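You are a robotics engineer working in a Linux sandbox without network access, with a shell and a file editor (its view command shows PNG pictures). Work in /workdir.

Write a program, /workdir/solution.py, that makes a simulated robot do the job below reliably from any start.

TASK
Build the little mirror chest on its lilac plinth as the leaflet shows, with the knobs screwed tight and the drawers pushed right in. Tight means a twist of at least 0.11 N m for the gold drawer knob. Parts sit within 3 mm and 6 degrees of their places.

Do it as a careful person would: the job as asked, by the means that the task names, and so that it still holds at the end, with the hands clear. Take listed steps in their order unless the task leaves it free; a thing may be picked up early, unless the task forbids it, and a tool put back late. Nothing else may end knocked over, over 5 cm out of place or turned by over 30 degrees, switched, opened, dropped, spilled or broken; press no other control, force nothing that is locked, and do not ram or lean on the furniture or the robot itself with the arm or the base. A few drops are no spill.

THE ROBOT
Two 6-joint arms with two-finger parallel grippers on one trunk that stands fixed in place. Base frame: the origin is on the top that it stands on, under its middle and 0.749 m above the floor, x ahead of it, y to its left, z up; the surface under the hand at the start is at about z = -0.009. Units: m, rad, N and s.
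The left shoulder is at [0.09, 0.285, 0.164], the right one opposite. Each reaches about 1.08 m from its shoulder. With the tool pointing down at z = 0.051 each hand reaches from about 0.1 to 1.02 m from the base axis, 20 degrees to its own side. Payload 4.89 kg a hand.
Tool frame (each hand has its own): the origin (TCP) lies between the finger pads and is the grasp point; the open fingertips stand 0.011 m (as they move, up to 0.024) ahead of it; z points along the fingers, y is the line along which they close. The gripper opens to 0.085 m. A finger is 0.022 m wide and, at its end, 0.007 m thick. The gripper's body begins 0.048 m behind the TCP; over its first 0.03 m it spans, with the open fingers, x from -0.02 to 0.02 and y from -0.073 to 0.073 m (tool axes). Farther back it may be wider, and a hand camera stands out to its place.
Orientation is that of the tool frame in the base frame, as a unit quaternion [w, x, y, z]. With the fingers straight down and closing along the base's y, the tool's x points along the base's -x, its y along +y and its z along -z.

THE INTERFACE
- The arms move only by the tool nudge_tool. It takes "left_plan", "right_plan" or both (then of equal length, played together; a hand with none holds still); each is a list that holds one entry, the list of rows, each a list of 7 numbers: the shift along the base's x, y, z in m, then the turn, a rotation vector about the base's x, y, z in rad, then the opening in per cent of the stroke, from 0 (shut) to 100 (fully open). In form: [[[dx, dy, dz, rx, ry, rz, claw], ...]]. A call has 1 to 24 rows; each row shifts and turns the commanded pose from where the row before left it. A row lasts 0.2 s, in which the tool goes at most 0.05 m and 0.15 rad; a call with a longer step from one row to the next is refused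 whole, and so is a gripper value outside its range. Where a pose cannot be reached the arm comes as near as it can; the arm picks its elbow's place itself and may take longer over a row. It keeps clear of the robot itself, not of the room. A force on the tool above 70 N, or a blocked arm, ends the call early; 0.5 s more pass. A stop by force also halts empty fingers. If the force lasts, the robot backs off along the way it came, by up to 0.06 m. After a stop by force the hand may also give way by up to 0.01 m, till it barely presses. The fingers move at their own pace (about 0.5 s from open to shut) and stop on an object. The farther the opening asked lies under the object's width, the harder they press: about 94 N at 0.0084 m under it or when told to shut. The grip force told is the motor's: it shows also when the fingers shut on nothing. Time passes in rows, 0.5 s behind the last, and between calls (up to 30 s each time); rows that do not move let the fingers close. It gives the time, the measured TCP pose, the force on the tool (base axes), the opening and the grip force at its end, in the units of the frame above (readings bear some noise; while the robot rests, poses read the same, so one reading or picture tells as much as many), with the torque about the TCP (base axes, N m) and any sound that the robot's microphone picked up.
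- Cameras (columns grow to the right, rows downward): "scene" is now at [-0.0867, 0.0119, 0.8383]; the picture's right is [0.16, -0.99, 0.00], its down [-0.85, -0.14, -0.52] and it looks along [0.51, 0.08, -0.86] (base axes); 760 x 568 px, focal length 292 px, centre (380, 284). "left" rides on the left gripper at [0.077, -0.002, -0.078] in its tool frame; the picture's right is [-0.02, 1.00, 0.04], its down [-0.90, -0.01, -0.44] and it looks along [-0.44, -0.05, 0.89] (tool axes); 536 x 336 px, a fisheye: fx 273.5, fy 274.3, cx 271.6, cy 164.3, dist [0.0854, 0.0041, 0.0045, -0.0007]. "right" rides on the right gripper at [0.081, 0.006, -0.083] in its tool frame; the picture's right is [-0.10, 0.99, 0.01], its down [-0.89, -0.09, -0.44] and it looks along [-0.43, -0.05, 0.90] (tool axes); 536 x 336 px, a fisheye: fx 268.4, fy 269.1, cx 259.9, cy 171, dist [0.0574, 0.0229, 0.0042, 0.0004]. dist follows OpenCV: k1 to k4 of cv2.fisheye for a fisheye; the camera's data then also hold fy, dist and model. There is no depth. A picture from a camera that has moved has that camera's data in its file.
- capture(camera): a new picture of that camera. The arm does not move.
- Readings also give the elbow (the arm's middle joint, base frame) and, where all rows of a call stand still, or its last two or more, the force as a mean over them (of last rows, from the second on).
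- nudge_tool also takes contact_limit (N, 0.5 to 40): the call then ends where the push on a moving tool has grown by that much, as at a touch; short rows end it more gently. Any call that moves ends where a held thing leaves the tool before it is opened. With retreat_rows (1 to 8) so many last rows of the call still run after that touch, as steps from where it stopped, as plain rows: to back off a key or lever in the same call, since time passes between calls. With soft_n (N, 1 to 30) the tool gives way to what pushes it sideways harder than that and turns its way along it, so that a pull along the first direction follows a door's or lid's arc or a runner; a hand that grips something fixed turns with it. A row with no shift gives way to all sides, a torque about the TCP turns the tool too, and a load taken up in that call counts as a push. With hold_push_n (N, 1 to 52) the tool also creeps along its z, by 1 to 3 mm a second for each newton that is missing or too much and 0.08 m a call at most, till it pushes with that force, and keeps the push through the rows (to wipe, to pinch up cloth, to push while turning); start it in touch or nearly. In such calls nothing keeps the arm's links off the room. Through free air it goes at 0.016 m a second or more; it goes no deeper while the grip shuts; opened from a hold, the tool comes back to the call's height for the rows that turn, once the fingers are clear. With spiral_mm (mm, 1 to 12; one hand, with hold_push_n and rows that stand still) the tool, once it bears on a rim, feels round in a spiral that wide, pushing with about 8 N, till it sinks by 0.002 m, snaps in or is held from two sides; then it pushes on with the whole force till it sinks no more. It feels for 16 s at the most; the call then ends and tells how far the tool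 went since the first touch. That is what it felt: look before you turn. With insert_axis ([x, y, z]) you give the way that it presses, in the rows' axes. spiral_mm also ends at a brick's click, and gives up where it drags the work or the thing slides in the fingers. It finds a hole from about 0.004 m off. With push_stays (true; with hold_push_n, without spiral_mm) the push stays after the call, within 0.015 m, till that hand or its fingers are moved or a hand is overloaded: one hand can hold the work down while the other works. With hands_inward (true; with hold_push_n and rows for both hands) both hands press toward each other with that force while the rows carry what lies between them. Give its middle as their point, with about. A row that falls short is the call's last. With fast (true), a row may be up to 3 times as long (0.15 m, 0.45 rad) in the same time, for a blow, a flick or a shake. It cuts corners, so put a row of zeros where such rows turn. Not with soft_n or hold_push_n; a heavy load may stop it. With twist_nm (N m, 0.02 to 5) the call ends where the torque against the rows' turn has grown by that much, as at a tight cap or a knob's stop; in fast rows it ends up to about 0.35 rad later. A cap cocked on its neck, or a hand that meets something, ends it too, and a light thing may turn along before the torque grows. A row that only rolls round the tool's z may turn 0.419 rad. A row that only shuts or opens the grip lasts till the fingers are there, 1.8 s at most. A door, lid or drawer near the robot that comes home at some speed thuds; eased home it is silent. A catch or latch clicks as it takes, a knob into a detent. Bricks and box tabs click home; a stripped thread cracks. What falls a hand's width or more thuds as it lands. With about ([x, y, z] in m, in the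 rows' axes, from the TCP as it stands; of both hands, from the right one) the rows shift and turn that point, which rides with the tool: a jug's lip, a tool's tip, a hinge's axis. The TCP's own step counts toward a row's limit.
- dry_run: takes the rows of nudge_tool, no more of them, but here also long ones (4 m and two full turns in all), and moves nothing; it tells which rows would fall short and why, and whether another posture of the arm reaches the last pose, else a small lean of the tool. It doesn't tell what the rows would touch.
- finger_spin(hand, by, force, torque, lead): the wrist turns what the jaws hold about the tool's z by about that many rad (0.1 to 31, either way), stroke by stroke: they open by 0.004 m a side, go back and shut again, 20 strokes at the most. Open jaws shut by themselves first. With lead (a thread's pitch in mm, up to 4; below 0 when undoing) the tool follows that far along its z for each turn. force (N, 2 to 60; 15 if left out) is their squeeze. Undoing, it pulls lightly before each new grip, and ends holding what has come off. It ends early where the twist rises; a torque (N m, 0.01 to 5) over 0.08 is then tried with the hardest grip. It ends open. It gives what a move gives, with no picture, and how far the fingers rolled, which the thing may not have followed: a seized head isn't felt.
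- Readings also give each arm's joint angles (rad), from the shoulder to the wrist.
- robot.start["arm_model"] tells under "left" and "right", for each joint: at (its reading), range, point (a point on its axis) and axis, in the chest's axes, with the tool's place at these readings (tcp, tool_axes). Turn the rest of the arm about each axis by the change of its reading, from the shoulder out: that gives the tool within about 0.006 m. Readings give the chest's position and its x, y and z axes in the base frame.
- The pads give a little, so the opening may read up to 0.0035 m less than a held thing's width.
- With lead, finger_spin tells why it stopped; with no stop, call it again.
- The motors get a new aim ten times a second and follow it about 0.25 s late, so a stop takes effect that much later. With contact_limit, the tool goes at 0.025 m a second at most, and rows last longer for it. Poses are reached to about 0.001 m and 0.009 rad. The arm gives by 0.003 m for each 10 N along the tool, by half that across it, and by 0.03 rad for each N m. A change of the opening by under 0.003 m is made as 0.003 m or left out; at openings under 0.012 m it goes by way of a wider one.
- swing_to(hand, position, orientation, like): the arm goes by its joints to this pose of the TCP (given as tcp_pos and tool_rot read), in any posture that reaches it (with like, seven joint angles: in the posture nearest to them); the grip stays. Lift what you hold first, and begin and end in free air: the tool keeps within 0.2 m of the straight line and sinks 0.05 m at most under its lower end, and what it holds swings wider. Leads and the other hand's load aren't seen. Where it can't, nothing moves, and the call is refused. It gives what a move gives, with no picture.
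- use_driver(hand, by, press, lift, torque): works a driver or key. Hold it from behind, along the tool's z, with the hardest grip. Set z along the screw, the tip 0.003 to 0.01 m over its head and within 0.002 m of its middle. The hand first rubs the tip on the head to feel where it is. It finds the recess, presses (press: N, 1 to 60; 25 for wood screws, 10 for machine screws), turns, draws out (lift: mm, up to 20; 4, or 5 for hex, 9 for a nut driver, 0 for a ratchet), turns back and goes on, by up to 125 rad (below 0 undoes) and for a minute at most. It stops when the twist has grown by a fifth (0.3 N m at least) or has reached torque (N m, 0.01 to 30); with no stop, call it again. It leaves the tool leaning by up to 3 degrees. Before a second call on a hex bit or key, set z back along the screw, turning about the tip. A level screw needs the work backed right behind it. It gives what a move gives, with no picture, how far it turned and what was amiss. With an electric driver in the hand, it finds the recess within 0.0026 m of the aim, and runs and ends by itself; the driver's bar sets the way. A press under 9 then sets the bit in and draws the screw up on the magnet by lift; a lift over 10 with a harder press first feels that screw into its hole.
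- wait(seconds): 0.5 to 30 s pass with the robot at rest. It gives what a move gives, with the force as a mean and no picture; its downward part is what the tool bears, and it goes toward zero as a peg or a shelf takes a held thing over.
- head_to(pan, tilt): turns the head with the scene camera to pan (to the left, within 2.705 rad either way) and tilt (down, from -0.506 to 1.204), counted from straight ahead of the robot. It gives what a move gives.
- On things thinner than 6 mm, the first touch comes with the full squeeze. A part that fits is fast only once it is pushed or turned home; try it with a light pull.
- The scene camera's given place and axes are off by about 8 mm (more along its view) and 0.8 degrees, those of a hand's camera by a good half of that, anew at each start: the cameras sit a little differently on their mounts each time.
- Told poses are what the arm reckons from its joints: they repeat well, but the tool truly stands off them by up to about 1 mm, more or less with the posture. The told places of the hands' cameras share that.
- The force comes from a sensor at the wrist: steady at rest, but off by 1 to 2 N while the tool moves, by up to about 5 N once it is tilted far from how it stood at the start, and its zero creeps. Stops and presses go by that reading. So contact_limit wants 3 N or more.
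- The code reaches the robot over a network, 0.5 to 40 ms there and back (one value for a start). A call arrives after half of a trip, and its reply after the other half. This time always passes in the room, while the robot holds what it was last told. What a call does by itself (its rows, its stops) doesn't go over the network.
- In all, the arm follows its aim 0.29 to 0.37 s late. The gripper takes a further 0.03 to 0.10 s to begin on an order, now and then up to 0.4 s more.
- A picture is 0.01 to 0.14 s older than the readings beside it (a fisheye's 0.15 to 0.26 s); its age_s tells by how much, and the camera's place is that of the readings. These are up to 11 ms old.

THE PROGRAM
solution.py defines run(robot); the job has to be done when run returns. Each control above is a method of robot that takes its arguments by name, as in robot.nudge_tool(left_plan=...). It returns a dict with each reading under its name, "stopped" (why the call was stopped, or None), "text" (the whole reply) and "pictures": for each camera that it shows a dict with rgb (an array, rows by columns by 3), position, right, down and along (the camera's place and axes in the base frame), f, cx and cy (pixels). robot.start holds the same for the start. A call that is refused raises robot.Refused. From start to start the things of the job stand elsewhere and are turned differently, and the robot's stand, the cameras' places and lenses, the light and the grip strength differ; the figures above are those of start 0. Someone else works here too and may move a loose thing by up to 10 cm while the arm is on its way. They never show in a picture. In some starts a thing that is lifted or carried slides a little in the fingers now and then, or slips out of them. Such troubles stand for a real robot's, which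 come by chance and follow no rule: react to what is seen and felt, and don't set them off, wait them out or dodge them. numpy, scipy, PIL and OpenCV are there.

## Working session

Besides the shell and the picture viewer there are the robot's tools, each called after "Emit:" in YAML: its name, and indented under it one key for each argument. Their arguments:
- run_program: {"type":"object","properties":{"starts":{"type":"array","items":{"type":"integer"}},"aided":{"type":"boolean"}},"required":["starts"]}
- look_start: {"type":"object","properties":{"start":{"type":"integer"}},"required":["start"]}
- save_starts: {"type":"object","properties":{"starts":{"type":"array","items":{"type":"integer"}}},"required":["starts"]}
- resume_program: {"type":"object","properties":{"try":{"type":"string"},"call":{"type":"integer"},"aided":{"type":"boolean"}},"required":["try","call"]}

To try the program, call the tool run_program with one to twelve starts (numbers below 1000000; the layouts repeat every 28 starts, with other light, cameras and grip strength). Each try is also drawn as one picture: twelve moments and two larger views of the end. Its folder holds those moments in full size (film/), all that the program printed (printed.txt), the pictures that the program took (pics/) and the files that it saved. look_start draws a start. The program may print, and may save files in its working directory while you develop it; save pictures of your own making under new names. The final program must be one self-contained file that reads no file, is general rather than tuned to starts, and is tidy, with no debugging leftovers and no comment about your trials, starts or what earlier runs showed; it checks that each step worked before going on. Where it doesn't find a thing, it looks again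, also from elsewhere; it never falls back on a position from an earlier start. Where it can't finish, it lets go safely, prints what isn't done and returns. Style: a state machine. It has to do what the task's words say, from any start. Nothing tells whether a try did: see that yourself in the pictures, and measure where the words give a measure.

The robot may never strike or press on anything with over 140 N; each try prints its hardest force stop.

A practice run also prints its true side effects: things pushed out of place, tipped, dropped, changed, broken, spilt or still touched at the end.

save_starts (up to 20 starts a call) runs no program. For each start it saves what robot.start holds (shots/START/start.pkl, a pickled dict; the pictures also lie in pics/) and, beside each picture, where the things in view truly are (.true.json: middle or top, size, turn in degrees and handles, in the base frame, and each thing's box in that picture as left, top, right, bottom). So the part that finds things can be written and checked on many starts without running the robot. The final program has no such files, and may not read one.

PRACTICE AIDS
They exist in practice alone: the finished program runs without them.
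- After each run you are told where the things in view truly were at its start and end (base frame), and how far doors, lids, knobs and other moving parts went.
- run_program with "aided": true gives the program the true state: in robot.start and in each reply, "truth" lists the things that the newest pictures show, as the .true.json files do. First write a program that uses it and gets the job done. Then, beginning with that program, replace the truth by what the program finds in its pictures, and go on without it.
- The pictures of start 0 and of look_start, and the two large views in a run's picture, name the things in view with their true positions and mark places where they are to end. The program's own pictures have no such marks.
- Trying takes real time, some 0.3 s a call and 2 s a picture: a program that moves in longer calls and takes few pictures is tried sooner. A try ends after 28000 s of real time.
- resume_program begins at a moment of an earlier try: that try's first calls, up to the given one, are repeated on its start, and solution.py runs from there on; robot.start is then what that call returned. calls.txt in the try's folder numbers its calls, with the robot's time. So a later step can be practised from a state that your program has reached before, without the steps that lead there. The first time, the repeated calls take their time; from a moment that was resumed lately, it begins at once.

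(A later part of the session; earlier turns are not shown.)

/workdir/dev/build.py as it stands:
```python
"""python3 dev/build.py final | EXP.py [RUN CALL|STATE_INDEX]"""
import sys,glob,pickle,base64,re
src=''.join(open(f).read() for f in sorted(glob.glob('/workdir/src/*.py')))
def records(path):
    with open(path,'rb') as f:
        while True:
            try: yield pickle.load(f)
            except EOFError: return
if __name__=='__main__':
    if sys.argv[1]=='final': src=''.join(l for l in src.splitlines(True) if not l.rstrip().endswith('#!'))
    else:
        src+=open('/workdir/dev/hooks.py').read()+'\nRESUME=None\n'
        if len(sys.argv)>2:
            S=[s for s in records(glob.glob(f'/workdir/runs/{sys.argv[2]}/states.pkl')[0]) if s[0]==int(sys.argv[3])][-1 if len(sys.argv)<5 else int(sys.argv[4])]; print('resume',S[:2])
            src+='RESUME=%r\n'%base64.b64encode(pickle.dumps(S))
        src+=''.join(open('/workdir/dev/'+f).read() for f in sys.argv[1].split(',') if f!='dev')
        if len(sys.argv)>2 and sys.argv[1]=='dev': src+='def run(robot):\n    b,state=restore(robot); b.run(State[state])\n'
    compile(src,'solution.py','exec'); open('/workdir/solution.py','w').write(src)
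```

```bash
cd /workdir && cat src/k_builder.py src/j_skills.py | head -c 29000
```

```text
# ------------------------------------------------------------------ the state machine

class State(enum.Enum):
    SURVEY = "find the room and the plinth, and calibrate the cameras"
    SEARCH = "find the parts that are not accounted for"
    CHOOSE = "plan what to do next"
    FETCH = "take the planned part"
    DELIVER = "fit it, or set it down, drag the plinth or push a drawer"
    CHECK = "see that the part sits in its place"
    INSPECT = "look the finished chest over"
    RECOVER = "get the hands clear after a step has failed"
    GIVE_UP = "let go safely"
    FINISH = "park the arms and report"


class Builder:
    """Each state has a method of its name, which does the work and tells the next state."""

    MOST_SETBACKS, MOST_JOBS, MOST_PUSHES, FAIR_COST = 14, 30, 5, 9
    FITTINGS = {"drawer": Sliding, "knob": Screwing}
    ENCLOSED = "long wall", "short wall", "pane"

    def __init__(self, robot):
        self.link = Link(robot)
        self.desk = Desk([Arm(self.link, side) for side in SIDES])
        self.lookout = Lookout(self.link, self.desk)
        self.site, self.job, self.failed, self.moved = None, None, [], []
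        self.setbacks = self.jobs = self.record = 0

    @property
    def chest(self):
        return self.lookout.chest

    def run(self, state=State.SURVEY):
        while state:
            checkpoint(self, state.name)  #!
            try:
                state = getattr(self, state.name.lower())()
            except Trouble as trouble:
                print(f"{state.name}: {trouble}")
                note("TROUBLE", trouble)  #!
                self.setbacks += 1
                state = State.RECOVER if self.setbacks <= self.MOST_SETBACKS else State.GIVE_UP

    def survey(self):
        for arm in self.desk.arms:
            parking = self.desk.parkings[arm][0]
            if not self.desk.reach(arm, parking):
                arm.follow(arm.linkage.sweep(arm.aim, parking))
        self.lookout.find_plinth()
        return State.SEARCH

    def search(self):
        self.lookout.search()
        if not self.chest.named("top")[0].part:
            self.site = Site(self.desk, self.chest)
        if self.lookout.lacking:
            raise Trouble("not found: " + ", ".join(kind.name for kind in self.lookout.lacking))
        return State.CHOOSE

    def choose(self):
        chest, lookout = self.chest, self.lookout
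        wanted = KINDS.values() if lookout.searches < 2 else [place.kind for place in chest.open[:1]]
        if lookout.gaps or not self.site or any(lookout.missing(kind) for kind in wanted):
            return State.SEARCH
        self.jobs += 1
        if self.jobs > self.MOST_JOBS:
            return State.GIVE_UP
        if self.job and self.job.arm.load:
            return State.DELIVER
        if self.site.reached or chest.named("top")[0].part:
            self.site.pose = chest.plinth.pose
        self.job = self.setting_aside(self.site.astray()) or self.closing() or self.clearing() or self.shifting() or self.fitting()
        if not self.job:
            return State.INSPECT
        note("plan", type(self.job).__name__, self.job.part.kind.name, self.job.arm.side, self.job.plan.cost, "tilt", self.job.plan.grip.tilt / DEG)  #!
        return State.DELIVER if isinstance(self.job, (Pushing, Dragging)) else State.FETCH

    def closing(self):
        """The job of pushing in a drawer that stands out, if there is one."""
        for place in self.chest.named("drawer"):
            if place.part and self.chest.standing_out(place) > 1.2 * MM and place.pushes < self.MOST_PUSHES:
                plan = cheapest(drawer_pushes(self.desk, self.chest, place))
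                return Pushing(self.lookout, plan) if plan else self.setting_aside(self.site.in_front())
        return None

    def clearing(self):
        """The job of moving a part that would be in the chest's way, if there is one."""
        return None if self.chest.places[1].part else self.setting_aside(self.site.in_the_way())

    def shifting(self):
        """The job of dragging the plinth to its site, once the long wall is in to hold it by."""
        site = self.site
        plan = self.chest.places[0].part and not site.reached and not site.in_the_path() and site.drag()
        return Dragging(self.lookout, plan) if plan else None

    def fitting(self):
        """The job of fitting the leaflet's next part or, failing that, of making room for it."""
        if not self.chest.open:
            return None
        kind = self.chest.open[0].kind
        parts = [part for part in self.lookout.loose if part.kind is kind]
        takes = [take for part in parts for take in self.takes(part, kind.grips)]
        plans = (cheapest(put_in(self.desk, self.chest, take, place) for take in takes)
                 for place in self.chest.open if place.kind is kind)
        plan = next(filter(None, plans), None)
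        if not plan or plan.cost > self.FAIR_COST:
            near = [other for other in self.site.movable if any(overlaps(other, [part], -0.08) for part in parts)]
            room = cheapest(Site.puts(self.desk, self.chest, self.chest.open[0]))
            ahead = [] if room and room.cost < self.FAIR_COST / 2 else self.site.in_front()
            job = self.setting_aside(ahead + parts + near + self.site.in_front() * (not plan))
            if job:
                return job
        if not plan:
            self.moved = []
            raise Trouble(f"there is no way to fit the {kind.name}")
        return self.FITTINGS.get(kind.name, Seating)(self.lookout, plan)

    def takes(self, part, grips):
        """The ways to take a part; those that are like a plan that has failed cost more."""
        return [plan._replace(cost=plan.cost + sum(1 + (plan.grip is old.grip) + 2 * (plan.part is old.part)
                                                   for old in self.failed if plan.arm is old.arm))
                for plan in picks(self.desk, part, itertools.product(self.desk.arms, grips))]

    def setting_aside(self, parts):
        """The job of moving the first of these parts that can be moved and has not just been."""
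        plans = (self.site.set_aside(part, self.takes(part, part.all_grips))
                 for part in dict.fromkeys(parts) if part not in self.moved)
        return next((Handling(self.lookout, plan) for plan in plans if plan), None)

    def fetch(self):
        return State.DELIVER if self.job.take() else State.CHOOSE

    def deliver(self):
        self.job.deliver()
        if self.job.part.upright:
            self.moved.append(self.job.part)
        return State.CHECK if self.job.place else State.CHOOSE

    def check(self):
        place, lookout = self.job.place, self.lookout
        views = [self.job.look()]
        if place.kind.name in ("top", "knob") or not lookout.is_seated(place, views):
            views += lookout.look_round(place.part.middle, (-1, 1))
            if place.host:
                lookout.is_seated(place.host, views)
            if lookout.is_seated(place, views) is False:
                place.part = None
                raise Trouble(f"the {place.kind.name} does not sit in its place")
        if len(self.chest.things) > self.record:
            self.record, self.setbacks, self.jobs, self.failed, self.moved = len(self.chest.things), 0, 0, [], []
        return State.CHOOSE

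    def inspect(self):
        chest = self.chest
        views = self.lookout.look_round(chest.plinth.at(0, -10, 90)[:3, 3], (-1, 0, 1))
        for place in chest.places:
            if place.kind.name not in self.ENCLOSED and self.lookout.is_seated(place, views) is False:
                place.fault = "does not sit in its place"
        if self.closing():
            return State.CHOOSE
        for place in chest.named("drawer"):
            if chest.standing_out(place) > 2.5 * MM:
                place.fault = "is not pushed right in"
        return State.FINISH

    def recover(self):
        if self.job:
            self.failed.append(self.job.plan)
            self.job.break_off()
        for arm in self.desk.arms:
            self.desk.loosen(arm)
        if self.job and self.job.arm.load and self.setbacks % 2 == 0:
            self.job.put_back()
        if self.job and not self.job.arm.load:
            self.job = None
        return State.CHOOSE if self.chest else State.SURVEY

    def give_up(self):
        for step in (self.job.break_off, self.job.put_back, self.job.lower) if self.job else ():
            with contextlib.suppress(Trouble):
                step()
            if not self.job.arm.load:
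                break
        return State.FINISH

    def finish(self):
        for arm in self.desk.arms:
            with contextlib.suppress(Trouble):
                self.desk.travel(arm, self.desk.parkings[arm][0])
        places = self.chest.places if self.chest else Chest(None).places
        faults = [f"a {place.kind.name} {place.fault if place.part else 'is not fitted'}"
                  for place in places if place.fault or not place.part]
        print("Not done: " + "; ".join(faults) + "." if faults else "The chest is built.")


def run(robot):
    Builder(robot).run()


# ------------------------------------------------------------------ handling the parts

class Handling:
    """Carries out a plan: takes a part, and sets it down again."""

    def __init__(self, lookout, plan):
        self.lookout, self.desk, self.chest = lookout, lookout.desk, lookout.chest
        self.plan, self.arm, self.part, self.place = plan, plan.arm, plan.part, plan.place
        self.span = plan.grip.width * plan.part.scale

    def look(self):
        return self.lookout.eyes.look(self.arm.side)

    def hover(self):
        """Bring the open hand before the part; gives the view from there."""
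        plan, arm = self.plan, self.arm
        self.desk.make_way(arm, backed([plan.pick, plan.goal @ inverse(plan.hold)], (0, HOVER)))
        arm.opening = self.span + PICK_GAP
        self.desk.travel(arm, plan.pick @ pose(-EZ * HOVER))
        return self.look()

    def pinch(self, tool):
        arm = self.arm
        arm.settle(tool @ pose(-EZ * HOVER * 0.7))
        if arm.glide(tool, 0.12, contact_limit=8):
            raise Trouble(f"the fingers met something on their way to the {self.part.kind.name}")
        arm.settle(tool)
        arm.grip(0)
        note("  grip", mm(arm.width), mm(self.span), r1(arm.force))  #!
        if not -4 * MM < arm.width - self.span < 2 * MM:
            if self.part in self.lookout.loose:
                self.lookout.forget(self.part)
            raise Trouble(f"the {self.part.kind.name} is not between the fingers")

    def take(self):
        """Lift the part; tells False if it has moved, so that the plan is out of date."""
        plan, arm, part = self.plan, self.arm, self.part
        part.pose = plan.pick @ plan.hold
        view = self.hover()
        self.lookout.see_part(part, [view])
        if self.place and part.shape is POST and not part.examined and groove_support(part, view, self.desk.things) < 0.6:
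            self.lookout.find_groove(part, arm)
            return False
        distance, angle = apart(plan.pick, part.pose @ inverse(plan.hold))
        if distance > 6 * MM or angle > 10 * DEG:
            return False
        self.plan = plan._replace(pick=part.pose @ inverse(plan.hold))
        self.pinch(self.plan.pick)
        arm.load, arm.hold, arm.span = part, plan.hold, arm.width
        arm.follow(arm.line(arm.aim, pose(EZ * 0.02) @ arm.aim, 0.2))
        return True

    def let_go(self):
        self.arm.load = None
        self.arm.grip(self.span + RELEASE_GAP)
        self.desk.back_off(self.arm)

    def lower(self):
        """Go straight down till the part bears on something, and let it go there."""
        height = self.part.to_world(self.part.shape.cover)[:, 2].min() - self.desk.height
        self.arm.glide(pose(-EZ * (height + 0.01)) @ self.arm.aim, 0.045, contact_limit=4)
        self.let_go()

    def set_down(self, goal):
        arm = self.arm
        self.desk.travel(arm, pose(EZ * 0.04) @ goal @ inverse(arm.hold))
        arm.settle(pose(EZ * 0.02) @ goal @ inverse(arm.hold))
        self.lower()
        note("  set down", rel(goal, self.part.pose))  #!
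        self.part.pose = goal
        if self.part.upright:
            self.lookout.see_part(self.part, [self.look()])
        else:
            self.desk.things.remove(self.part)
            self.lookout.confirm(self.part)

    def deliver(self):
        self.set_down(self.plan.goal)

    def put_back(self):
        self.set_down(self.plan.pick @ self.plan.hold)

    def break_off(self):
        """Get the hand clear after a step has failed."""
        if self.arm.lost_load:
            self.lookout.forget(self.arm.load)
            self.arm.load = None
        if not self.arm.load and self.desk.clearance(self.arm, self.arm.tool, self.arm.width)[0] < 0.02:
            self.arm.grip(max(self.arm.opening, self.arm.width + RELEASE_GAP))
            self.desk.back_off(self.arm)


class Dragging(Handling):
    """Slides the plinth across the desk by its long wall."""

    def deliver(self):
        chest, arm, tool = self.chest, self.arm, inverse(self.plan.hold)
        self.lookout.see_chest([self.hover()])
        self.pinch(chest.plinth.pose @ tool)
        stopped = arm.play(arm.line(chest.plinth.pose, self.plan.goal, 0.3) @ tool, contact_limit=15)
        move_all(chest.things, arm.tool @ inverse(chest.plinth.pose @ tool))
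        self.let_go()
        self.lookout.see_chest([self.look()])
        if stopped:
            raise Trouble("the plinth did not slide freely")


class Pushing(Handling):
    """Pushes a drawer home. Once it is there, the whole chest slides on a little."""

    def tool_at(self, out):
        return self.chest.goal(self.place) @ pose(EZ * out) @ inverse(self.plan.hold)

    def deliver(self):
        arm, out = self.arm, self.chest.standing_out(self.place)
        self.desk.make_way(arm, [self.tool_at(0), self.tool_at(0.05)])
        arm.opening = self.plan.grip.width
        self.desk.travel(arm, self.tool_at(out + 0.025))
        self.lookout.see_chest([self.look()], but=self.place.part)
        arm.settle(self.tool_at(out + 6 * MM))
        arm.glide(self.tool_at(-2.5 * MM), 0.06, contact_limit=12)
        arm.glide(self.tool_at(8 * MM))
        self.place.part.pose = self.chest.goal(self.place)
        self.place.pushes += 1
        self.desk.back_off(arm)


class Fitting(Handling):
    """Fits a part into its place, and tries again a little to the side if it does not go in."""

    OFFSETS = np.array([(0, 0), (0, 0.8), (0, -0.8), (0.9, 0), (-0.9, 0), (1.7, 0.4), (-1.7, -0.4)]) * MM

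    def __init__(self, lookout, plan):
        super().__init__(lookout, plan)
        self.depth = self.part.kind.depth * self.part.scale
        self.lead, self.views = 4 * MM + self.depth / 10, []

    @property
    def goal(self):
        return self.chest.goal(self.place)

    @property
    def left(self):
        """How far the part still has to go."""
        return (inverse(self.goal) @ self.part.pose)[2, 3]

    def tool_at(self, out, up=0.0):
        return self.goal @ pose((0, up, out)) @ inverse(self.arm.hold)

    def measure(self, across=True):
        """See where the chest stands, and how the part sits in the fingers, if asked also from the side."""
        lookout, view = self.lookout, self.look()
        self.views.append(view)
        lookout.see_chest(self.views)
        way = [self.tool_at(self.depth), *backed(self.tool_at(self.part.kind.short), (0, 0.07))[0]]
        side = lookout.look_across(self.arm, apply(self.goal, EZ * (self.depth + 0.02)), way) if across else []
        lookout.see_load(self.arm, [view, *side])

    def size_up(self, tools, across=True):
        """Measure from each of the poses, and see how the parts sit that are to take this one."""
        self.views = []
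        for tool in tools[:-1]:
            if self.desk.reach(self.arm, tool):
                self.measure(across=False)
        self.desk.travel(self.arm, tools[-1])
        self.measure(across)
        for host in self.chest.mouths(self.place)[1]:
            if host is not self.chest.plinth:
                start = host.pose  #!
                fit([host], self.views, self.desk.things, slack(0.7, 0.7, 0.3))
                note("  host", rel(start, host.pose))  #!

    def line_up(self, offset):
        """Bring the part's tips before the mouths of its seat, as near as the motors' resolution allows."""
        arm, part, axes = self.arm, self.part, self.goal[:3, :3]
        targets = self.chest.mouths(self.place)[0] + axes @ [*offset, self.lead]
        for _ in range(4):
            points, exact = part.to_world(part.kind.tips), step_between(part.pose, self.goal)[3:]
            turns = (np.round(exact / Arm.RESOLUTION[3:]) + list(itertools.product((-1, 0, 1), repeat=3))) * Arm.RESOLUTION[3:]
            misses = targets - apply(turned(turns, arm.tool[:3, 3]), points)
            shifts = np.round(misses.mean(1) / Arm.RESOLUTION[:3]) * Arm.RESOLUTION[:3]
            errors = np.abs((misses - shifts[:, None]) @ axes * [1, 1, 0.25]).max((1, 2))
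            k = np.argmin(errors + 0.008 * norm(turns - exact))
            if np.abs((targets - points) @ axes * [1, 1, 0.25]).max() < max(0.3 * MM, errors[k] + 0.1 * MM):
                break
            arm.nudge(np.r_[shifts[k], turns[k]])
        note("  lined up", _, mm(offset), mm((part.to_world(part.kind.tips) - targets)[[0, -1]] @ axes))  #!

    def push(self, out, limit):
        """Move the part straight on till it is that far out of its place, or bears on something."""
        self.arm.rest()
        self.arm.glide(pose(self.goal[:3, 2] * (out - self.left)) @ self.arm.aim, 0.045, contact_limit=limit)
        note("  pushed", rel(self.goal, self.part.pose), r1(self.arm.force))  #!

    def draw_out(self):
        self.arm.settle(pose(self.goal[:3, 2] * max(0.0, self.depth + self.lead - self.left)) @ self.arm.aim)

    def deliver(self):
        self.approach()
        for offset in self.OFFSETS:
            if self.attempt(offset):
                return self.finish()
            self.draw_out()
            self.views = []
        raise Trouble(f"the {self.part.kind.name} does not go into its place")

    def finish(self):
        self.place.part = self.part
        self.let_go()

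    def break_off(self):
        super().break_off()
        if self.arm.load and apart(self.goal @ pose(EZ * self.left), self.part.pose)[0] < 0.01:
            self.draw_out()


class Seating(Fitting):
    """Lowers a part into its slots or onto its pegs."""

    @property
    def entered(self):
        return self.left < max(0.4 * self.depth, self.depth - 8 * MM)

    def approach(self):
        asides = (0.09, -0.09, 0) if self.part.kind.name == "top" else (0,)
        self.size_up([self.tool_at(self.depth + 0.05) @ pose(EY * aside) for aside in asides])
        self.arm.settle(self.tool_at(self.depth + 0.03))
        if self.arm.glide(self.tool_at(self.depth + self.lead + MM), 0.12, contact_limit=5):
            raise Trouble(f"the {self.part.kind.name} met something above its place")

    def attempt(self, offset):
        self.measure()
        self.line_up(offset)
        self.push(-2 * MM, 5)
        if not self.entered:
            self.push(-3 * MM, 9)
        firm = not any(host.shape is POST for host in self.chest.mouths(self.place)[1])
        if firm and not self.entered:
            self.arm.play([self.arm.aim] * 3, hold_push_n=11, spiral_mm=3)
            note("  spiral", rel(self.goal, self.part.pose), r1(self.arm.force))  #!
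            self.push(-2 * MM, 5)
        if self.entered and self.left > 1.5 * MM:
            self.push(-2 * MM, 8)
        return self.entered

    def finish(self):
        super().finish()
        self.part.pose = self.goal


class Sliding(Fitting):
    """Slides a drawer into its bay, as far as the fingers can follow."""

    FLOAT = 2 * MM

    def approach(self):
        self.size_up([self.tool_at(self.depth + 0.02, 0.04)])
        self.arm.settle(self.tool_at(self.depth + 0.015, self.FLOAT))

    def attempt(self, offset):
        """The chest is light: a drawer that misses pushes it along, which only a look can tell."""
        self.measure()
        self.line_up(1.5 * offset[::-1] + (0, self.FLOAT))
        self.push(self.depth - 12 * MM, 4)
        self.lookout.see_chest([self.look()])
        if self.left > self.depth - 6 * MM:
            return False
        self.push(self.part.kind.short, 5)
        return self.left < self.depth - 0.03

    def finish(self):
        left = self.left
        super().finish()
        self.part.pose = self.goal @ pose(EZ * left)


class Screwing(Fitting):
    """Screws a knob onto its drawer while the other hand holds the chest down.

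    The hand is too bulky to lie along the stud, so it slants and swings round it, stroke by stroke.
    """

    SNUG, TIGHT, FIRM, MOST_TWIST = 0.11, 0.22, 0.35, 0.6
    LONG_THREAD, MOST_TURN = 48, 70

    def __init__(self, lookout, plan):
        super().__init__(lookout, plan)
        self.helper, self.strokes, self.stud = self.desk.other(self.arm), None, None

    def swing(self, start, end, out):
        """The tool's way between two points of the stroke (0 to 1), with the knob that far out."""
        shares = np.linspace(start, end, 2 + int(abs(end - start) * self.strokes.swing / 0.12))
        return swung(self.stud, self.arm.hold, self.strokes.first + shares * self.strokes.swing, out)

    def tool_in_stroke(self, where, out):
        return self.swing(where, where, out)[0]

    def wrench(self):
        """The force and the torque on the tool, in the stud's frame."""
        arm = self.arm
        torque = arm.reading("moment") + np.cross(arm.tool[:3, 3] - self.stud[:3, 3], arm.force)
        return (np.array([arm.force, torque]) @ self.stud[:3, :3]).ravel()

    def feel(self, axis, steps, force):
        """Creep against an axis of the stud till that force is felt; tells whether it was."""
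        self.arm.rest()
        idle = self.wrench()
        for _ in range(steps):
            self.arm.play([pose(-self.stud[:3, axis] * MM) @ self.arm.aim] * 3)
            note("   feel", axis, rel(self.stud, self.arm.tool @ self.arm.hold)[:3], r1(self.wrench() - idle)[:3])  #!
            if (self.wrench() - idle)[axis] > force:
                return True
        return False

    def plan_strokes(self):
        self.stud = self.goal
        self.strokes = strokes(self.desk.without(self.part), self.chest, self.arm, self.goal, self.arm.hold)
        note("  strokes", r1(np.array(self.strokes[:3]) / DEG))  #!
        if self.strokes.swing < 15 * DEG:
            raise Trouble("there is no room to turn the knob")

    def approach(self):
        helper = self.helper
        self.size_up([self.tool_at(0.045)], across=False)
        self.plan_strokes()
        helper.opening = 0.0
        self.desk.travel(helper, pose(EZ * 0.03) @ self.strokes.pressing)
        helper.settle(pose(EZ * 4 * MM) @ self.strokes.pressing)
        idle, helper.busy = helper.force, True
        helper.play([helper.aim] * 10, hold_push_n=28, push_stays=True)
        note("  pressing", r1(helper.force - idle), rel(self.strokes.pressing, helper.tool))  #!
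        if (helper.force - idle)[2] < 15:
            raise Trouble("the chest could not be held down")
        self.size_up([self.tool_in_stroke(0.5, KNOB_STANDOFF)], across=False)
        self.arm.follow(self.swing(0.5, 1, KNOB_STANDOFF))

    def attempt(self, offset):
        """Start the thread. If it has caught, the drawer follows a pull and then bears the knob."""
        arm, mouth = self.arm, self.chest.mouths(self.place)[0][0]
        self.stud = self.goal @ pose(np.r_[apply(inverse(self.goal), mouth)[:2] + 1.3 * offset, 0])
        arm.follow(self.swing(1, 0, 0.016))
        arm.settle(self.tool_in_stroke(0, self.depth + 2 * MM))
        self.feel(2, 12, 5)
        out = (inverse(self.stud) @ arm.aim @ arm.hold)[2, 3]
        touch = (inverse(self.stud) @ self.part.pose)[2, 3] + 0.5 * MM
        arm.follow(self.swing(0, 1, out))
        self.stud = self.stud @ pose(EZ * (touch - KNOB_OUT))
        arm.glide(self.tool_in_stroke(1, self.depth + 3 * MM), 0.1)
        caught = self.feel(1, 4, 2.5)
        arm.glide(self.tool_in_stroke(1, self.depth + 3 * MM))
        return caught

    @property
    def progress(self):
        """Where in the stroke the tool stands."""
        x, y = (inverse(self.stud) @ self.arm.aim @ self.arm.hold)[:2, 0]
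        return (np.arctan2(-y, x) - self.strokes.first) / self.strokes.swing

    def swing_back(self):
        self.arm.arrive(self.swing(self.progress, 0, KNOB_OUT))

    def release(self):
        """Open the fingers; tells the twist that the knob bore till then."""
        loaded = self.wrench()
        self.arm.grip(self.arm.span + RELEASE_GAP)
        note("   stroke", r1(self.progress, 2), r1(loaded - self.wrench(), 2))  #!
        return (loaded - self.wrench())[5]

    def stroke(self):
        """Turn the knob on with a light grip, which slips before the thread can suffer."""
        self.swing_back()
        self.arm.grip(self.arm.span - 3.5 * MM)
        path = [*self.swing(0, 1, KNOB_OUT)[1:], *self.swing(1, 1, KNOB_OUT)]
        stopped = self.arm.play(path, twist_nm=self.MOST_TWIST)
        return max(self.release(), self.SNUG * stopped)

    def tighten(self):
        """Turn the knob on with a full grip, in small steps, till it resists firmly."""
        self.swing_back()
        self.arm.rest()
        idle = self.wrench()
        self.arm.grip(0)
        for angle in np.arange(2, 24, 2) * DEG:
            self.arm.play([self.tool_in_stroke(angle / self.strokes.swing, KNOB_OUT)] * 3)
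            note("   tighten", r1(self.wrench() - idle, 2))  #!
            if (self.wrench() - idle)[5] > self.FIRM:
                break
        return self.release()

    def finish(self):
        arm, place = self.arm, self.place
        arm.glide(self.tool_in_stroke(1, KNOB_OUT), 0.1)
        place.part, place.fault, arm.load, self.part.pose = self.part, "is not tight", None, self.goal
        arm.grip(arm.span + RELEASE_GAP)
        for turn in np.arange(0, self.MOST_TURN, self.strokes.swing):
            if (self.stroke() >= self.SNUG or turn > self.LONG_THREAD) and self.tighten() > self.TIGHT:
                place.fault = None
                break
        self.break_off()

    def break_off(self):
        try:
            super().break_off()
        finally:
            if self.helper.busy:
                self.helper.busy = False
                self.desk.back_off(self.helper)
```

```bash
cd /workdir && cat src/i_lookout.py
```

```text
# ------------------------------------------------------------------ looking

class Lookout:
    """Moves the cameras about and keeps the model of the desk and the chest up to date."""

    REGION = np.array([[-0.06, -0.52], [0.74, 0.62]])
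    STATIONS = np.array([(0.25, -0.37, 0), (0.44, -0.41, 0), (0.6, -0.32, 0), (0.42, -0.16, 0), (0.29, -0.02, 0), (0.13, -0.13, 0)])
    # distance, roll, tilt, lean, right, down
    CALIBRATION = ((0.24, -145, 0, 0, 0, 5), (0.24, -85, 30, 180, -20, 10), (0.24, -15, 35, -90, 0, 0),
                   (0.22, -15, 40, 180, 0, 15), (0.24, 30, 35, 90, 10, 15), (0.21, 65, 0, 0, -15, 15),
                   (0.24, 120, 0, 0, 0, 0))

    def __init__(self, link, desk):
        self.link, self.desk, self.eyes = link, desk, Eyes(link, desk.arms)
        self.scene, self.chest, self.gaps, self.searches = None, None, [], 0

    @property
    def loose(self):
        """The parts that are neither in the chest nor in a hand."""
        taken = self.chest.things + [arm.load for arm in self.desk.arms]
        return [thing for thing in self.desk.things if isinstance(thing, Part) and thing not in taken]

    def missing(self, kind):
        return len(self.chest.named(kind.name)) - sum(thing.shape is kind.shape for thing in self.desk.things)

    @property
    def lacking(self):
        return [kind for kind in KINDS.values() if self.missing(kind)]

    def forget(self, thing):
        """Drop a thing that is not where it was, and note where to look for it."""
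        note("forget", getattr(getattr(thing, "kind", 0), "name", "rack"), mm(thing.middle, 0))  #!
        self.desk.things.remove(thing)
        self.gaps.append(thing.middle * [1, 1, 0])
        for place in self.chest.places:
            if place.part is thing:
                place.part = None

    # ---- taking pictures

    def safe(self, arm, tools, hands=(None,)):
        """Those of the poses that are clear, also of these other hands, once raised above unknown things."""
        load = arm.load and arm.load.placed(arm.hold)
        tools = np.array([self.desk.lifted(tool, 0.012, arm.width, load) for tool in tools])
        for hand in hands:
            tools = tools[self.desk.clearance(arm, tools, arm.width if load else arm.STROKE, load, hand) > 0.015]
        return tools

    def viewpoints(self, arm, point, offset, hands=(None,)):
        """The safe poses in which the hand's camera looks at the point from that offset, easiest first."""
        tools = facing(point + offset, heading(np.arange(8) * np.pi / 4), -offset) @ inverse(self.eyes.mounts[arm])
        strain = norm(arm.linkage.solve(tools)[0] - arm.joints) + 3 * tools[:, 2, 2]
        return self.safe(arm, tools[np.argsort(strain)], hands)

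    def look_between_fingers(self, arm):
        if not arm.load and arm.opening < arm.STROKE:
            arm.grip(arm.STROKE)
        return self.eyes.look(arm.side)

    def look_from(self, arm, tools):
        """A view from the first of the poses that the arm can get to, or None."""
        for tool in tools[:3]:
            if self.desk.reach(arm, tool):
                return self.look_between_fingers(arm)
        return None

    def look_at(self, point, offset, arm=None):
        """A view of the point from about that offset, by the given arm if it can, else by the other."""
        arm = arm or min(self.desk.arms, key=lambda arm: norm(point - arm.linkage.base) + bool(arm.load))
        for slant, arm in itertools.product((1, 0.5, 0), (arm, self.desk.other(arm))):
            view = self.look_from(arm, self.viewpoints(arm, point, norm(offset) * unit(offset * [slant, slant, 1])))
            if view:
                return view
        return None

    def look_down(self, point, height, arm=None):
        """A view of a point on the desk, from above or, near the desk's borders, from farther in."""
        point = np.r_[point[:2], self.desk.height]
        inward = np.r_[(0.28, 0) - point[:2], 0]
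        for pull in (0.15, 0.5):
            view = self.look_at(point + pull * inward / 2, EZ * height + pull * inward / 2, arm)
            if view:
                return [view]
        return []

    def look_about(self, point, distance):
        """Views of a point on the desk from above and from all sides."""
        sides = heading(np.arange(4) * np.pi / 2 + self.desk.chance.uniform(0, np.pi))
        views = (self.look_at(np.r_[point[:2], self.desk.height], distance * unit(EZ + 0.6 * side)) for side in (0, *sides))
        return list(filter(None, views))

    def look_round(self, point, sides):
        """Views of a point of the chest from above its front, from each of the sides (-1 to 1)."""
        offsets = [self.chest.plinth.pose[:3, :3] @ unit([0.7 * side, -0.8, 0.9]) * 0.22 for side in sides]
        arm = min(self.desk.arms, key=lambda arm: norm(arm.aim[:3, 3] - point))
        return [view for view in (self.look_at(point, offset, arm) for offset in offsets) if view]

    # ---- the first look round

    def find_plinth(self):
        """Find the room and the plinth, and calibrate the cameras on the plinth."""
        desk = self.desk
        self.link.call("head_to", pan=desk.chance.uniform(-0.08, 0.08), tilt=1.05)
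        self.scene = self.eyes.look("scene")
        desk.set_room(*find_room(self.scene, desk.height))
        lids = likely_spots([self.scene], PLINTH.high[:2], desk.height + 0.01, self.REGION)[:2]
        hints = sorted((lid[:3, 3] for _, lid in lids), key=lambda hint: norm(hint - (0.27, 0.05, 0)))
        for hint in [*hints, *self.STATIONS[::-1], *self.STATIONS * [1, -1, 1]]:
            views, region = self.look_down(hint, 0.3), around(hint, 0.13)
            found = [pair for scale in (0.92, 0.97, 1.02) if views
                     for pair in sightings([Thing(PLINTH, pose(), scale)], views, desk, region, 1, slack(5, 4, 10, 1))]
            score, plinth = max(found, key=lambda pair: pair[0], default=(0, None))
            note("plinth?", mm(hint, 0), [round(pair[0], 2) for pair in found])  #!
            if score > 0.58:
                plinth.pose = levelled(plinth.pose, desk.height)
                self.calibrate_on(plinth)
                desk.things, desk.height = [plinth], plinth.pose[2, 3]
                self.see_room(slack(32, 0.5, 4, 0.3))
                self.chest = Chest(plinth)
                return
        raise Trouble("the plinth was not found")

    def calibrate_on(self, plinth):
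        views = []
        for arm in sorted(self.desk.arms, key=lambda arm: norm(arm.aim[:3, 3] - plinth.middle)):
            for distance, roll, tilt, *rest in self.CALIBRATION:
                tools = [self.eyes.aiming(arm, plinth.middle, distance, roll, tilt * part, *rest)
                         for part in (1, 0.7, 0.4, 0)]
                views += filter(None, [self.look_from(arm, self.safe(arm, tools))])
        errors = calibrate(plinth, views)
        note("cal", r1(errors, 2), round(plinth.scale, 4), mm(plinth.pose[:3, 3]))  #!
        if len(views) < 6 or (errors > 0.5).sum() > 1:
            raise Trouble("the views of the plinth do not agree")

    def see_room(self, *slacks):
        """Find the room anew, with the scene camera's view aligned on what the hands' cameras have found."""
        desk, scene = self.desk, copy.copy(self.scene)
        seen = [thing.placed(thing.pose) for thing in desk.things]
        frame = facing(seen[0].middle, scene.pose[:3, 1], seen[0].middle - scene.eye)
        shares = [share(fit(seen, [scene], (), freedom, frame)) for freedom in slacks]
        note("room", r1(shares, 2), rel(desk.things[0].pose, seen[0].pose))  #!
        if shares[-1] > 0.5:
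            scene.told = desk.things[0].pose @ inverse(seen[0].pose) @ scene.told
            desk.set_room(*find_room(scene, desk.height))

    # ---- searching

    def search(self):
        """Look about where things went missing and then, if the kit is not complete, all over the desk."""
        self.searches += 1
        gaps, self.gaps = self.gaps[:2], []
        for gap in gaps:
            views = self.look_about(gap, 0.3)
            self.take_stock(views)
            for kind in self.lacking:
                self.find_fallen(kind, views, around(gap, 0.17))
        if self.lacking or not gaps:
            shift = self.desk.chance.uniform(-0.04, 0.04, 3) * (len(self.desk.things) > 1)
            views = [view for arm, station in itertools.product(self.desk.arms, self.STATIONS)
                     for view in self.look_down(station * arm.linkage.mirror + shift, 0.34, arm)]
            self.take_stock(views)
            if self.searches == 1 and len(self.desk.things) > 1:
                self.see_room(slack(30, 1.5, 15, 1), slack(5, 2, 25, 3))
            for kind in self.lacking:
                self.find_parts(kind, views)
            for kind in self.lacking:
                self.find_fallen(kind, views, self.REGION)
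        self.gaps = []

    def take_stock(self, views):
        if not views:
            raise Trouble("the desk could not be looked at")
        self.find_chest(views)
        self.notice_gaps(views)
        self.find_racks(views)

    def find_chest(self, views):
        """Find the chest anew if it is not where it was."""
        chest, top = self.chest, self.chest.named("top")[0].part
        things = sorted(chest.things, key=lambda thing: thing is not top)
        near = best_views(things[0], views, self.desk.things)
        if seen_share(things[0], near[0], ()) < 0.7 or self.track_chest(near) > 0.5:
            return
        models = [thing.placed(inverse(chest.plinth.pose) @ thing.pose) for thing in things]
        for score, found in sightings(models, views, self.desk.among([]), self.REGION, 3)[:1]:
            note("chest anew?", score, mm(found.middle, 0))  #!
            if score > 0.5:
                move_all(things, found.pose @ inverse(things[0].pose))

    def notice_gaps(self, views):
        """Forget the things that the views should show well, but don't."""
        for thing in self.desk.without(self.chest.plinth, *(arm.load for arm in self.desk.arms)).things:
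            others, trial = self.desk.without(thing).things, thing.placed(thing.pose)
            near = [view for view in views if norm(view.eye - thing.middle) < 0.42 and seen_share(thing, view, others) > 0.6]
            if near and all(likeness(trial, [view], others) < 0.5 for view in near):
                near = best_views(trial, near, others)
                fit([trial], near, others, slack(3, 3, 1))
                note(" doubt", getattr(getattr(thing, "kind", 0), "name", "rack"), likeness(trial, near, others))  #!
                if likeness(trial, near, others) < 0.38:
                    self.forget(thing)

    def find_racks(self, views):
        desk = self.desk
        for shape in RACKS:
            rack, *parts = full_rack(shape, self.chest.scale)
            known = [thing for thing in desk.things if thing.shape is shape]
            if not known:
                found = sightings([rack, *(part for part in parts if self.missing(part.kind))], views, desk, self.REGION, 3)
                note("racks", [(round(score, 2), mm(thing.middle[:2], 0)) for score, thing in found])  #!
                known = [thing for score, thing in found[:1] if score > 0.43]
                desk.things += known
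            expected = [part.placed(rack.pose @ part.pose) for rack in known for part in parts]
            expected = [part for part in expected if self.missing(part.kind) and not overlaps(part, self.loose, -2 * MM)]
            for part in expected:
                score = pin_down([part], views, desk.things + expected, [slack(2, 16 if part.shape is POST else 1), slack(6, 3, 2, 14)])
                note(" in rack", part.kind.name, score)  #!
                self.admit(part, score, 0.45)

    def find_parts(self, kind, views):
        """Find parts that stand upright on the desk."""
        desk = self.desk
        found = sightings([Part(kind, pose(), self.chest.scale)], views, desk, self.REGION, 3 * self.missing(kind) + 1)
        note("found", kind.name, [(round(score, 2), mm(part.middle[:2], 0)) for score, part in found if score > 0.25])  #!
        for score, part in found:
            if not overlaps(part, desk.things, 3 * MM):
                self.admit(part, score, 0.33)

    def admit(self, part, score, least):
        """Add a sighted part to the known things: at once if it is plain in the first search, else after a closer look."""
        if self.missing(part.kind) and score > 0.6 and self.searches == 1:
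            self.desk.things.append(part)
        elif self.missing(part.kind) and score > least:
            self.confirm(part)

    def find_fallen(self, kind, views, region):
        """Find parts that may lie any way up."""
        desk, model, spots = self.desk, Part(kind, pose(), self.chest.scale), []
        for score, guess in fallen_sightings(model, views, desk, region):
            if score < 0.33 or not self.missing(kind) or len(spots) > 2:
                break
            if all(norm(guess.middle - spot) > 0.03 for spot in spots):
                spots.append(guess.middle)
                self.confirm(guess)

    def confirm(self, guess):
        """Look at a likely part from all sides, and add it to the known things if it is there."""
        desk, views = self.desk, self.look_about(guess.middle, 0.22)
        found = [(rating(guess, views, desk), guess)]
        if found[0][0] < 0.7:
            found += fallen_sightings(guess, views, desk, around(guess.middle, guess.shape.radius + 0.03))
        part = max(found, key=lambda pair: pair[0])[1]
        score = rating(part, views, desk, part.look_alikes)
        note("confirm", part.kind.name, mm(guess.middle, 0), found[0][0], score, mm(part.middle, 0), r1(part.pose[2, :3], 2))  #!
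        if score > 0.55:
            desk.things.append(part)

    # ---- keeping track

    def track_chest(self, views, but=None):
        """Fit the chest as a whole; tells the share of its edges that was seen."""
        plinth, things = self.chest.plinth, self.chest.things
        move_all(things, levelled(plinth.pose, self.desk.height) @ inverse(plinth.pose))
        start, fitted = plinth.pose, [thing for thing in things if thing is not but]
        seen = locate(fitted, views, self.desk.things, [slack(1.5, 0.7), slack(7, 3.5), slack(20, 9)])
        if seen < 0.45:
            move_all(fitted, start @ inverse(plinth.pose))
        move_all(set(things) - set(fitted), plinth.pose @ inverse(start))
        note("  chest", seen, rel(start, plinth.pose))  #!
        return seen

    def see_chest(self, views, but=None):
        if self.track_chest(views, but) < 0.45:
            self.gaps.append(self.chest.plinth.middle)
            raise Trouble("the chest is not where it was")

    def see_part(self, part, views):
        """Fit a part by itself; one that is not there is forgotten."""
        start = part.pose
        locate([part], views, self.desk.things, [slack(3, 3, 1, 0.7), slack(14, 14, 1, 0.7)])
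        support = edge_support([part], views, self.desk.things)
        note("  part", part.kind.name, share(support), len(support), likeness(part, views, self.desk.things), rel(start, part.pose))  #!
        if len(support) < 20:
            part.pose = start
        elif likeness(part, views, self.desk.things) < 0.4:
            self.forget(part)
            raise Trouble(f"the {part.kind.name} is not where it was")

    def find_groove(self, post, arm):
        """Look at one face of an upright post after the other, and turn its model to where the groove shows."""
        turns, others, supports = spins(post.pose[:3, 3], 4), self.desk.without(post).things, []
        for turn in turns:
            trial = post.placed(turn @ post.pose)
            view = self.look_at(post.middle, 0.2 * unit(trial.pose[:3, 0] + 1.3 * EZ), arm) or self.eyes.look(arm.side)
            fit([trial], [view], others, slack(2, 2, 1, 0.7))
            supports.append(groove_support(trial, view, others))
            if supports[-1] > 0.6:
                break
        note("  groove", r1(supports, 2))  #!
        post.pose, post.examined = turns[np.argmax(supports)] @ post.pose, True

    def look_across(self, arm, point, way):
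        """The other hand's view of the arm's load near that point, along the line on which the fingers close.

        That hand keeps clear of the way (poses) that the arm is to go.
        The arms reckon a little differently, so the view is shifted to agree about the chest.
        """
        other, chest, across = self.desk.other(arm), self.chest, unit(arm.tool[:3, 1] * [1, 1, 0])
        across = across * np.copysign(1, across @ (other.linkage.base - point))
        offsets = [0.26 * unit(turned(turn * DEG * EZ)[:3, :3] @ across * side + rise * EZ)
                   for turn, rise in ((0, 0.8), (30, 0.8), (-30, 0.8), (40, 1.3), (-40, 1.3)) for side in (1, -1)]
        hands = [hand_at(tool, arm.width + RELEASE_GAP) for tool in (arm.tool, *way)]
        for tool in (tool for offset in offsets for tool in self.viewpoints(other, point, offset, hands)[:1]):
            if self.desk.withdraw(other, tool):
                view, start = self.look_between_fingers(other), chest.plinth.pose
                self.see_chest([view])
                back = start @ inverse(chest.plinth.pose)
                move_all(chest.things, back)
                view.told = back @ view.told
                return [view]
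        return []

    def see_load(self, arm, views):
        """Find how the part sits in the fingers."""
        arm.load.pose = arm.tool @ arm.hold
        slacks = [np.r_[np.array([shift, 0.6, shift]) * MM, np.array([0.7, turn, 0.7]) * DEG]
                  for shift, turn in ((1.5, 1.5), (6, 6), (12, 18))]
        start = arm.hold  #!
        seen = locate([arm.load], views, self.chest.things, slacks, arm.tool @ pose(EZ * 0.01),
                      enough=0.9 if len(views) > 1 else 0.7)
        note("  load", seen, len(views), rel(pose(), inverse(arm.tool) @ arm.load.pose @ inverse(start)))  #!
        if seen < 0.42:
            raise Trouble(f"the {arm.load.kind.name} has shifted too far in the fingers")
        arm.hold = inverse(arm.tool) @ arm.load.pose
        for view in views:
            view.held = {arm.load: copy.copy(arm.load)}

    def is_seated(self, place, views):
        """Whether a placed part is in its seat (a drawer may stand out of it); None if the views don't show it."""
        self.see_chest(views, but=place.part)
        part, model = place.part, self.chest.model(place)
        if len(edge_support([part], views, self.desk.things)) < 20:
            return None
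        if place.host:
            part.pose = model.pose @ pose(EZ * self.chest.standing_out(place.host))
        seen = locate([part], views, self.desk.things, [slack(1.5, 1, 1.5, 0.7), slack(5, 3, 7, 3)])
        mouths = part.kind.tips + EZ * part.kind.depth
        misses = (part.to_world(mouths) - model.to_world(mouths)) @ model.pose[:3, :3]
        note("  seated?", part.kind.name, len(views), seen, mm(norm(misses[:, :2]).max()), mm(misses[:, 2].max()), rel(model.pose, part.pose))  #!
        deep = bool(place.host) or misses[:, 2].max() < (0.04 if part.kind.name == "drawer" else 2.4 * MM)
        seated = bool(seen > 0.3 and norm(misses[:, :2]).max() < 4 * MM and deep)
        if seated:
            part.pose = model.pose @ pose(EZ * misses[:, 2].mean() * (part.kind.name == "drawer"))
        return seated
```

```bash
sleep 570; cat /tmp/fakes_all.txt; ls -t /workdir/runs | head -3
```

```text
fake20
fake19
fake18
```

```bash
sleep 540; cat /tmp/fakes_all.txt; ls -t /workdir/runs | head -3
```

```text
start 0 t 907 calls 601 pics 146 cpu 48 | DRAG drawer drawer  | 1 The chest is built.;
start 1 t 912 calls 603 pics 145 cpu 50 | DRAG rail drawer  | 1 The chest is built.;
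start 2 t 911 calls 588 pics 140 cpu 82 | DRAG knob  | 1 The chest is built.;
start 3 t 948 calls 600 pics 144 cpu 100 | drawer DRAG  | 1 The chest is built.;
start 4 t 890 calls 586 pics 144 cpu 39 | DRAG knob  | 1 The chest is built.;
start 5 t 920 calls 590 pics 142 cpu 65 | DRAG knob  | 1 The chest is built.;
start 6 t 879 calls 576 pics 138 cpu 35 | DRAG knob  | 1 The chest is built.;
start 7 t 996 calls 640 pics 148 cpu 135 | drawer drawer knob DRAG knob  | 1 The chest is built.;
start 8 t 909 calls 589 pics 142 cpu 54 | DRAG drawer  | 1 The chest is built.;
start 9 t 944 calls 611 pics 145 cpu 62 | rail DRAG drawer  | 1 The chest is built.;
start 10 t 983 calls 632 pics 149 cpu 120 | drawer DRAG drawer drawer rail  | 1 The chest is built.;
start 39 t 926 calls 610 pics 146 cpu 59 | knob DRAG knob  | 1 The chest is built.;
start 12 t 920 calls 592 pics 141 cpu 73 | DRAG drawer drawer  | 1 The chest is built.;
start 13 t 915 calls 594 pics 144 cpu 44 | DRAG drawer  | 1 The chest is built.;
start 14 t 1061 calls 675 pics 154 cpu 134 | drawer knob knob DRAG drawer drawer rail  | 1 The chest is built.;
start 15 t 878 calls 584 pics 140 cpu 46 | DRAG knob rail  | 1 The chest is built.;
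start 16 t 899 calls 594 pics 144 cpu 38 | DRAG drawer  | 1 The chest is built.;
start 17 t 887 calls 571 pics 140 cpu 38 | DRAG  | 1 The chest is built.;
start 18 t 926 calls 605 pics 144 cpu 42 | DRAG rail drawer  | 1 The chest is built.;
start 19 t 946 calls 608 pics 146 cpu 89 | drawer rail DRAG  | 1 The chest is built.;
start 20 t 917 calls 607 pics 146 cpu 54 | knob DRAG drawer  | 1 The chest is built.;
start 21 t 969 calls 622 pics 144 cpu 124 | drawer DRAG knob rail  | 1 The chest is built.;
start 22 t 996 calls 638 pics 147 cpu 84 | drawer rail knob DRAG short  | 1 The chest is built.;
start 23 t 854 calls 572 pics 138 cpu 46 | DRAG drawer  | 1 The chest is built.;
start 24 t 910 calls 577 pics 137 cpu 60 | DRAG rail  | 1 The chest is built.;
start 25 t 894 calls 570 pics 140 cpu 59 | DRAG  | 1 The chest is built.;
start 26 t 911 calls 610 pics 146 cpu 50 | DRAG knob rail  | 1 The chest is built.;
start 27 t 936 calls 603 pics 143 cpu 88 | rail DRAG drawer  | 1 The chest is built.;

real	16m32.362s
user	31m43.860s
sys	0m12.277s
fake27
fake26
fake25
```

```bash
cd /workdir && python3 dev/build.py dev && rm -rf /tmp/src_run034 && cp -r src /tmp/src_run034 && tail -5 solution.py && df -h /workdir | tail -1
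```

```text
    for n,T in(('from',arm.aim),('to',goal)):
        note('no way',arm.side,n,mm(T[:3,3],0),r1(T[:3,2]),[why(d,arm,d.lifted(T,h,w,load),w,load=load) for h in(-1,.012,.06,.135)],'| beside',why(d,arm,T,w,load=load,beside=o.hand),len(d.refuges(arm,T)))
    note('no way: other can go',[d.route(o,p,arm.hand) is not None for p in d.refuges(arm,[goal,arm.aim])[:4]],o.busy)

RESUME=None
/dev/vda        252G  7.0G   75G   9% /
```

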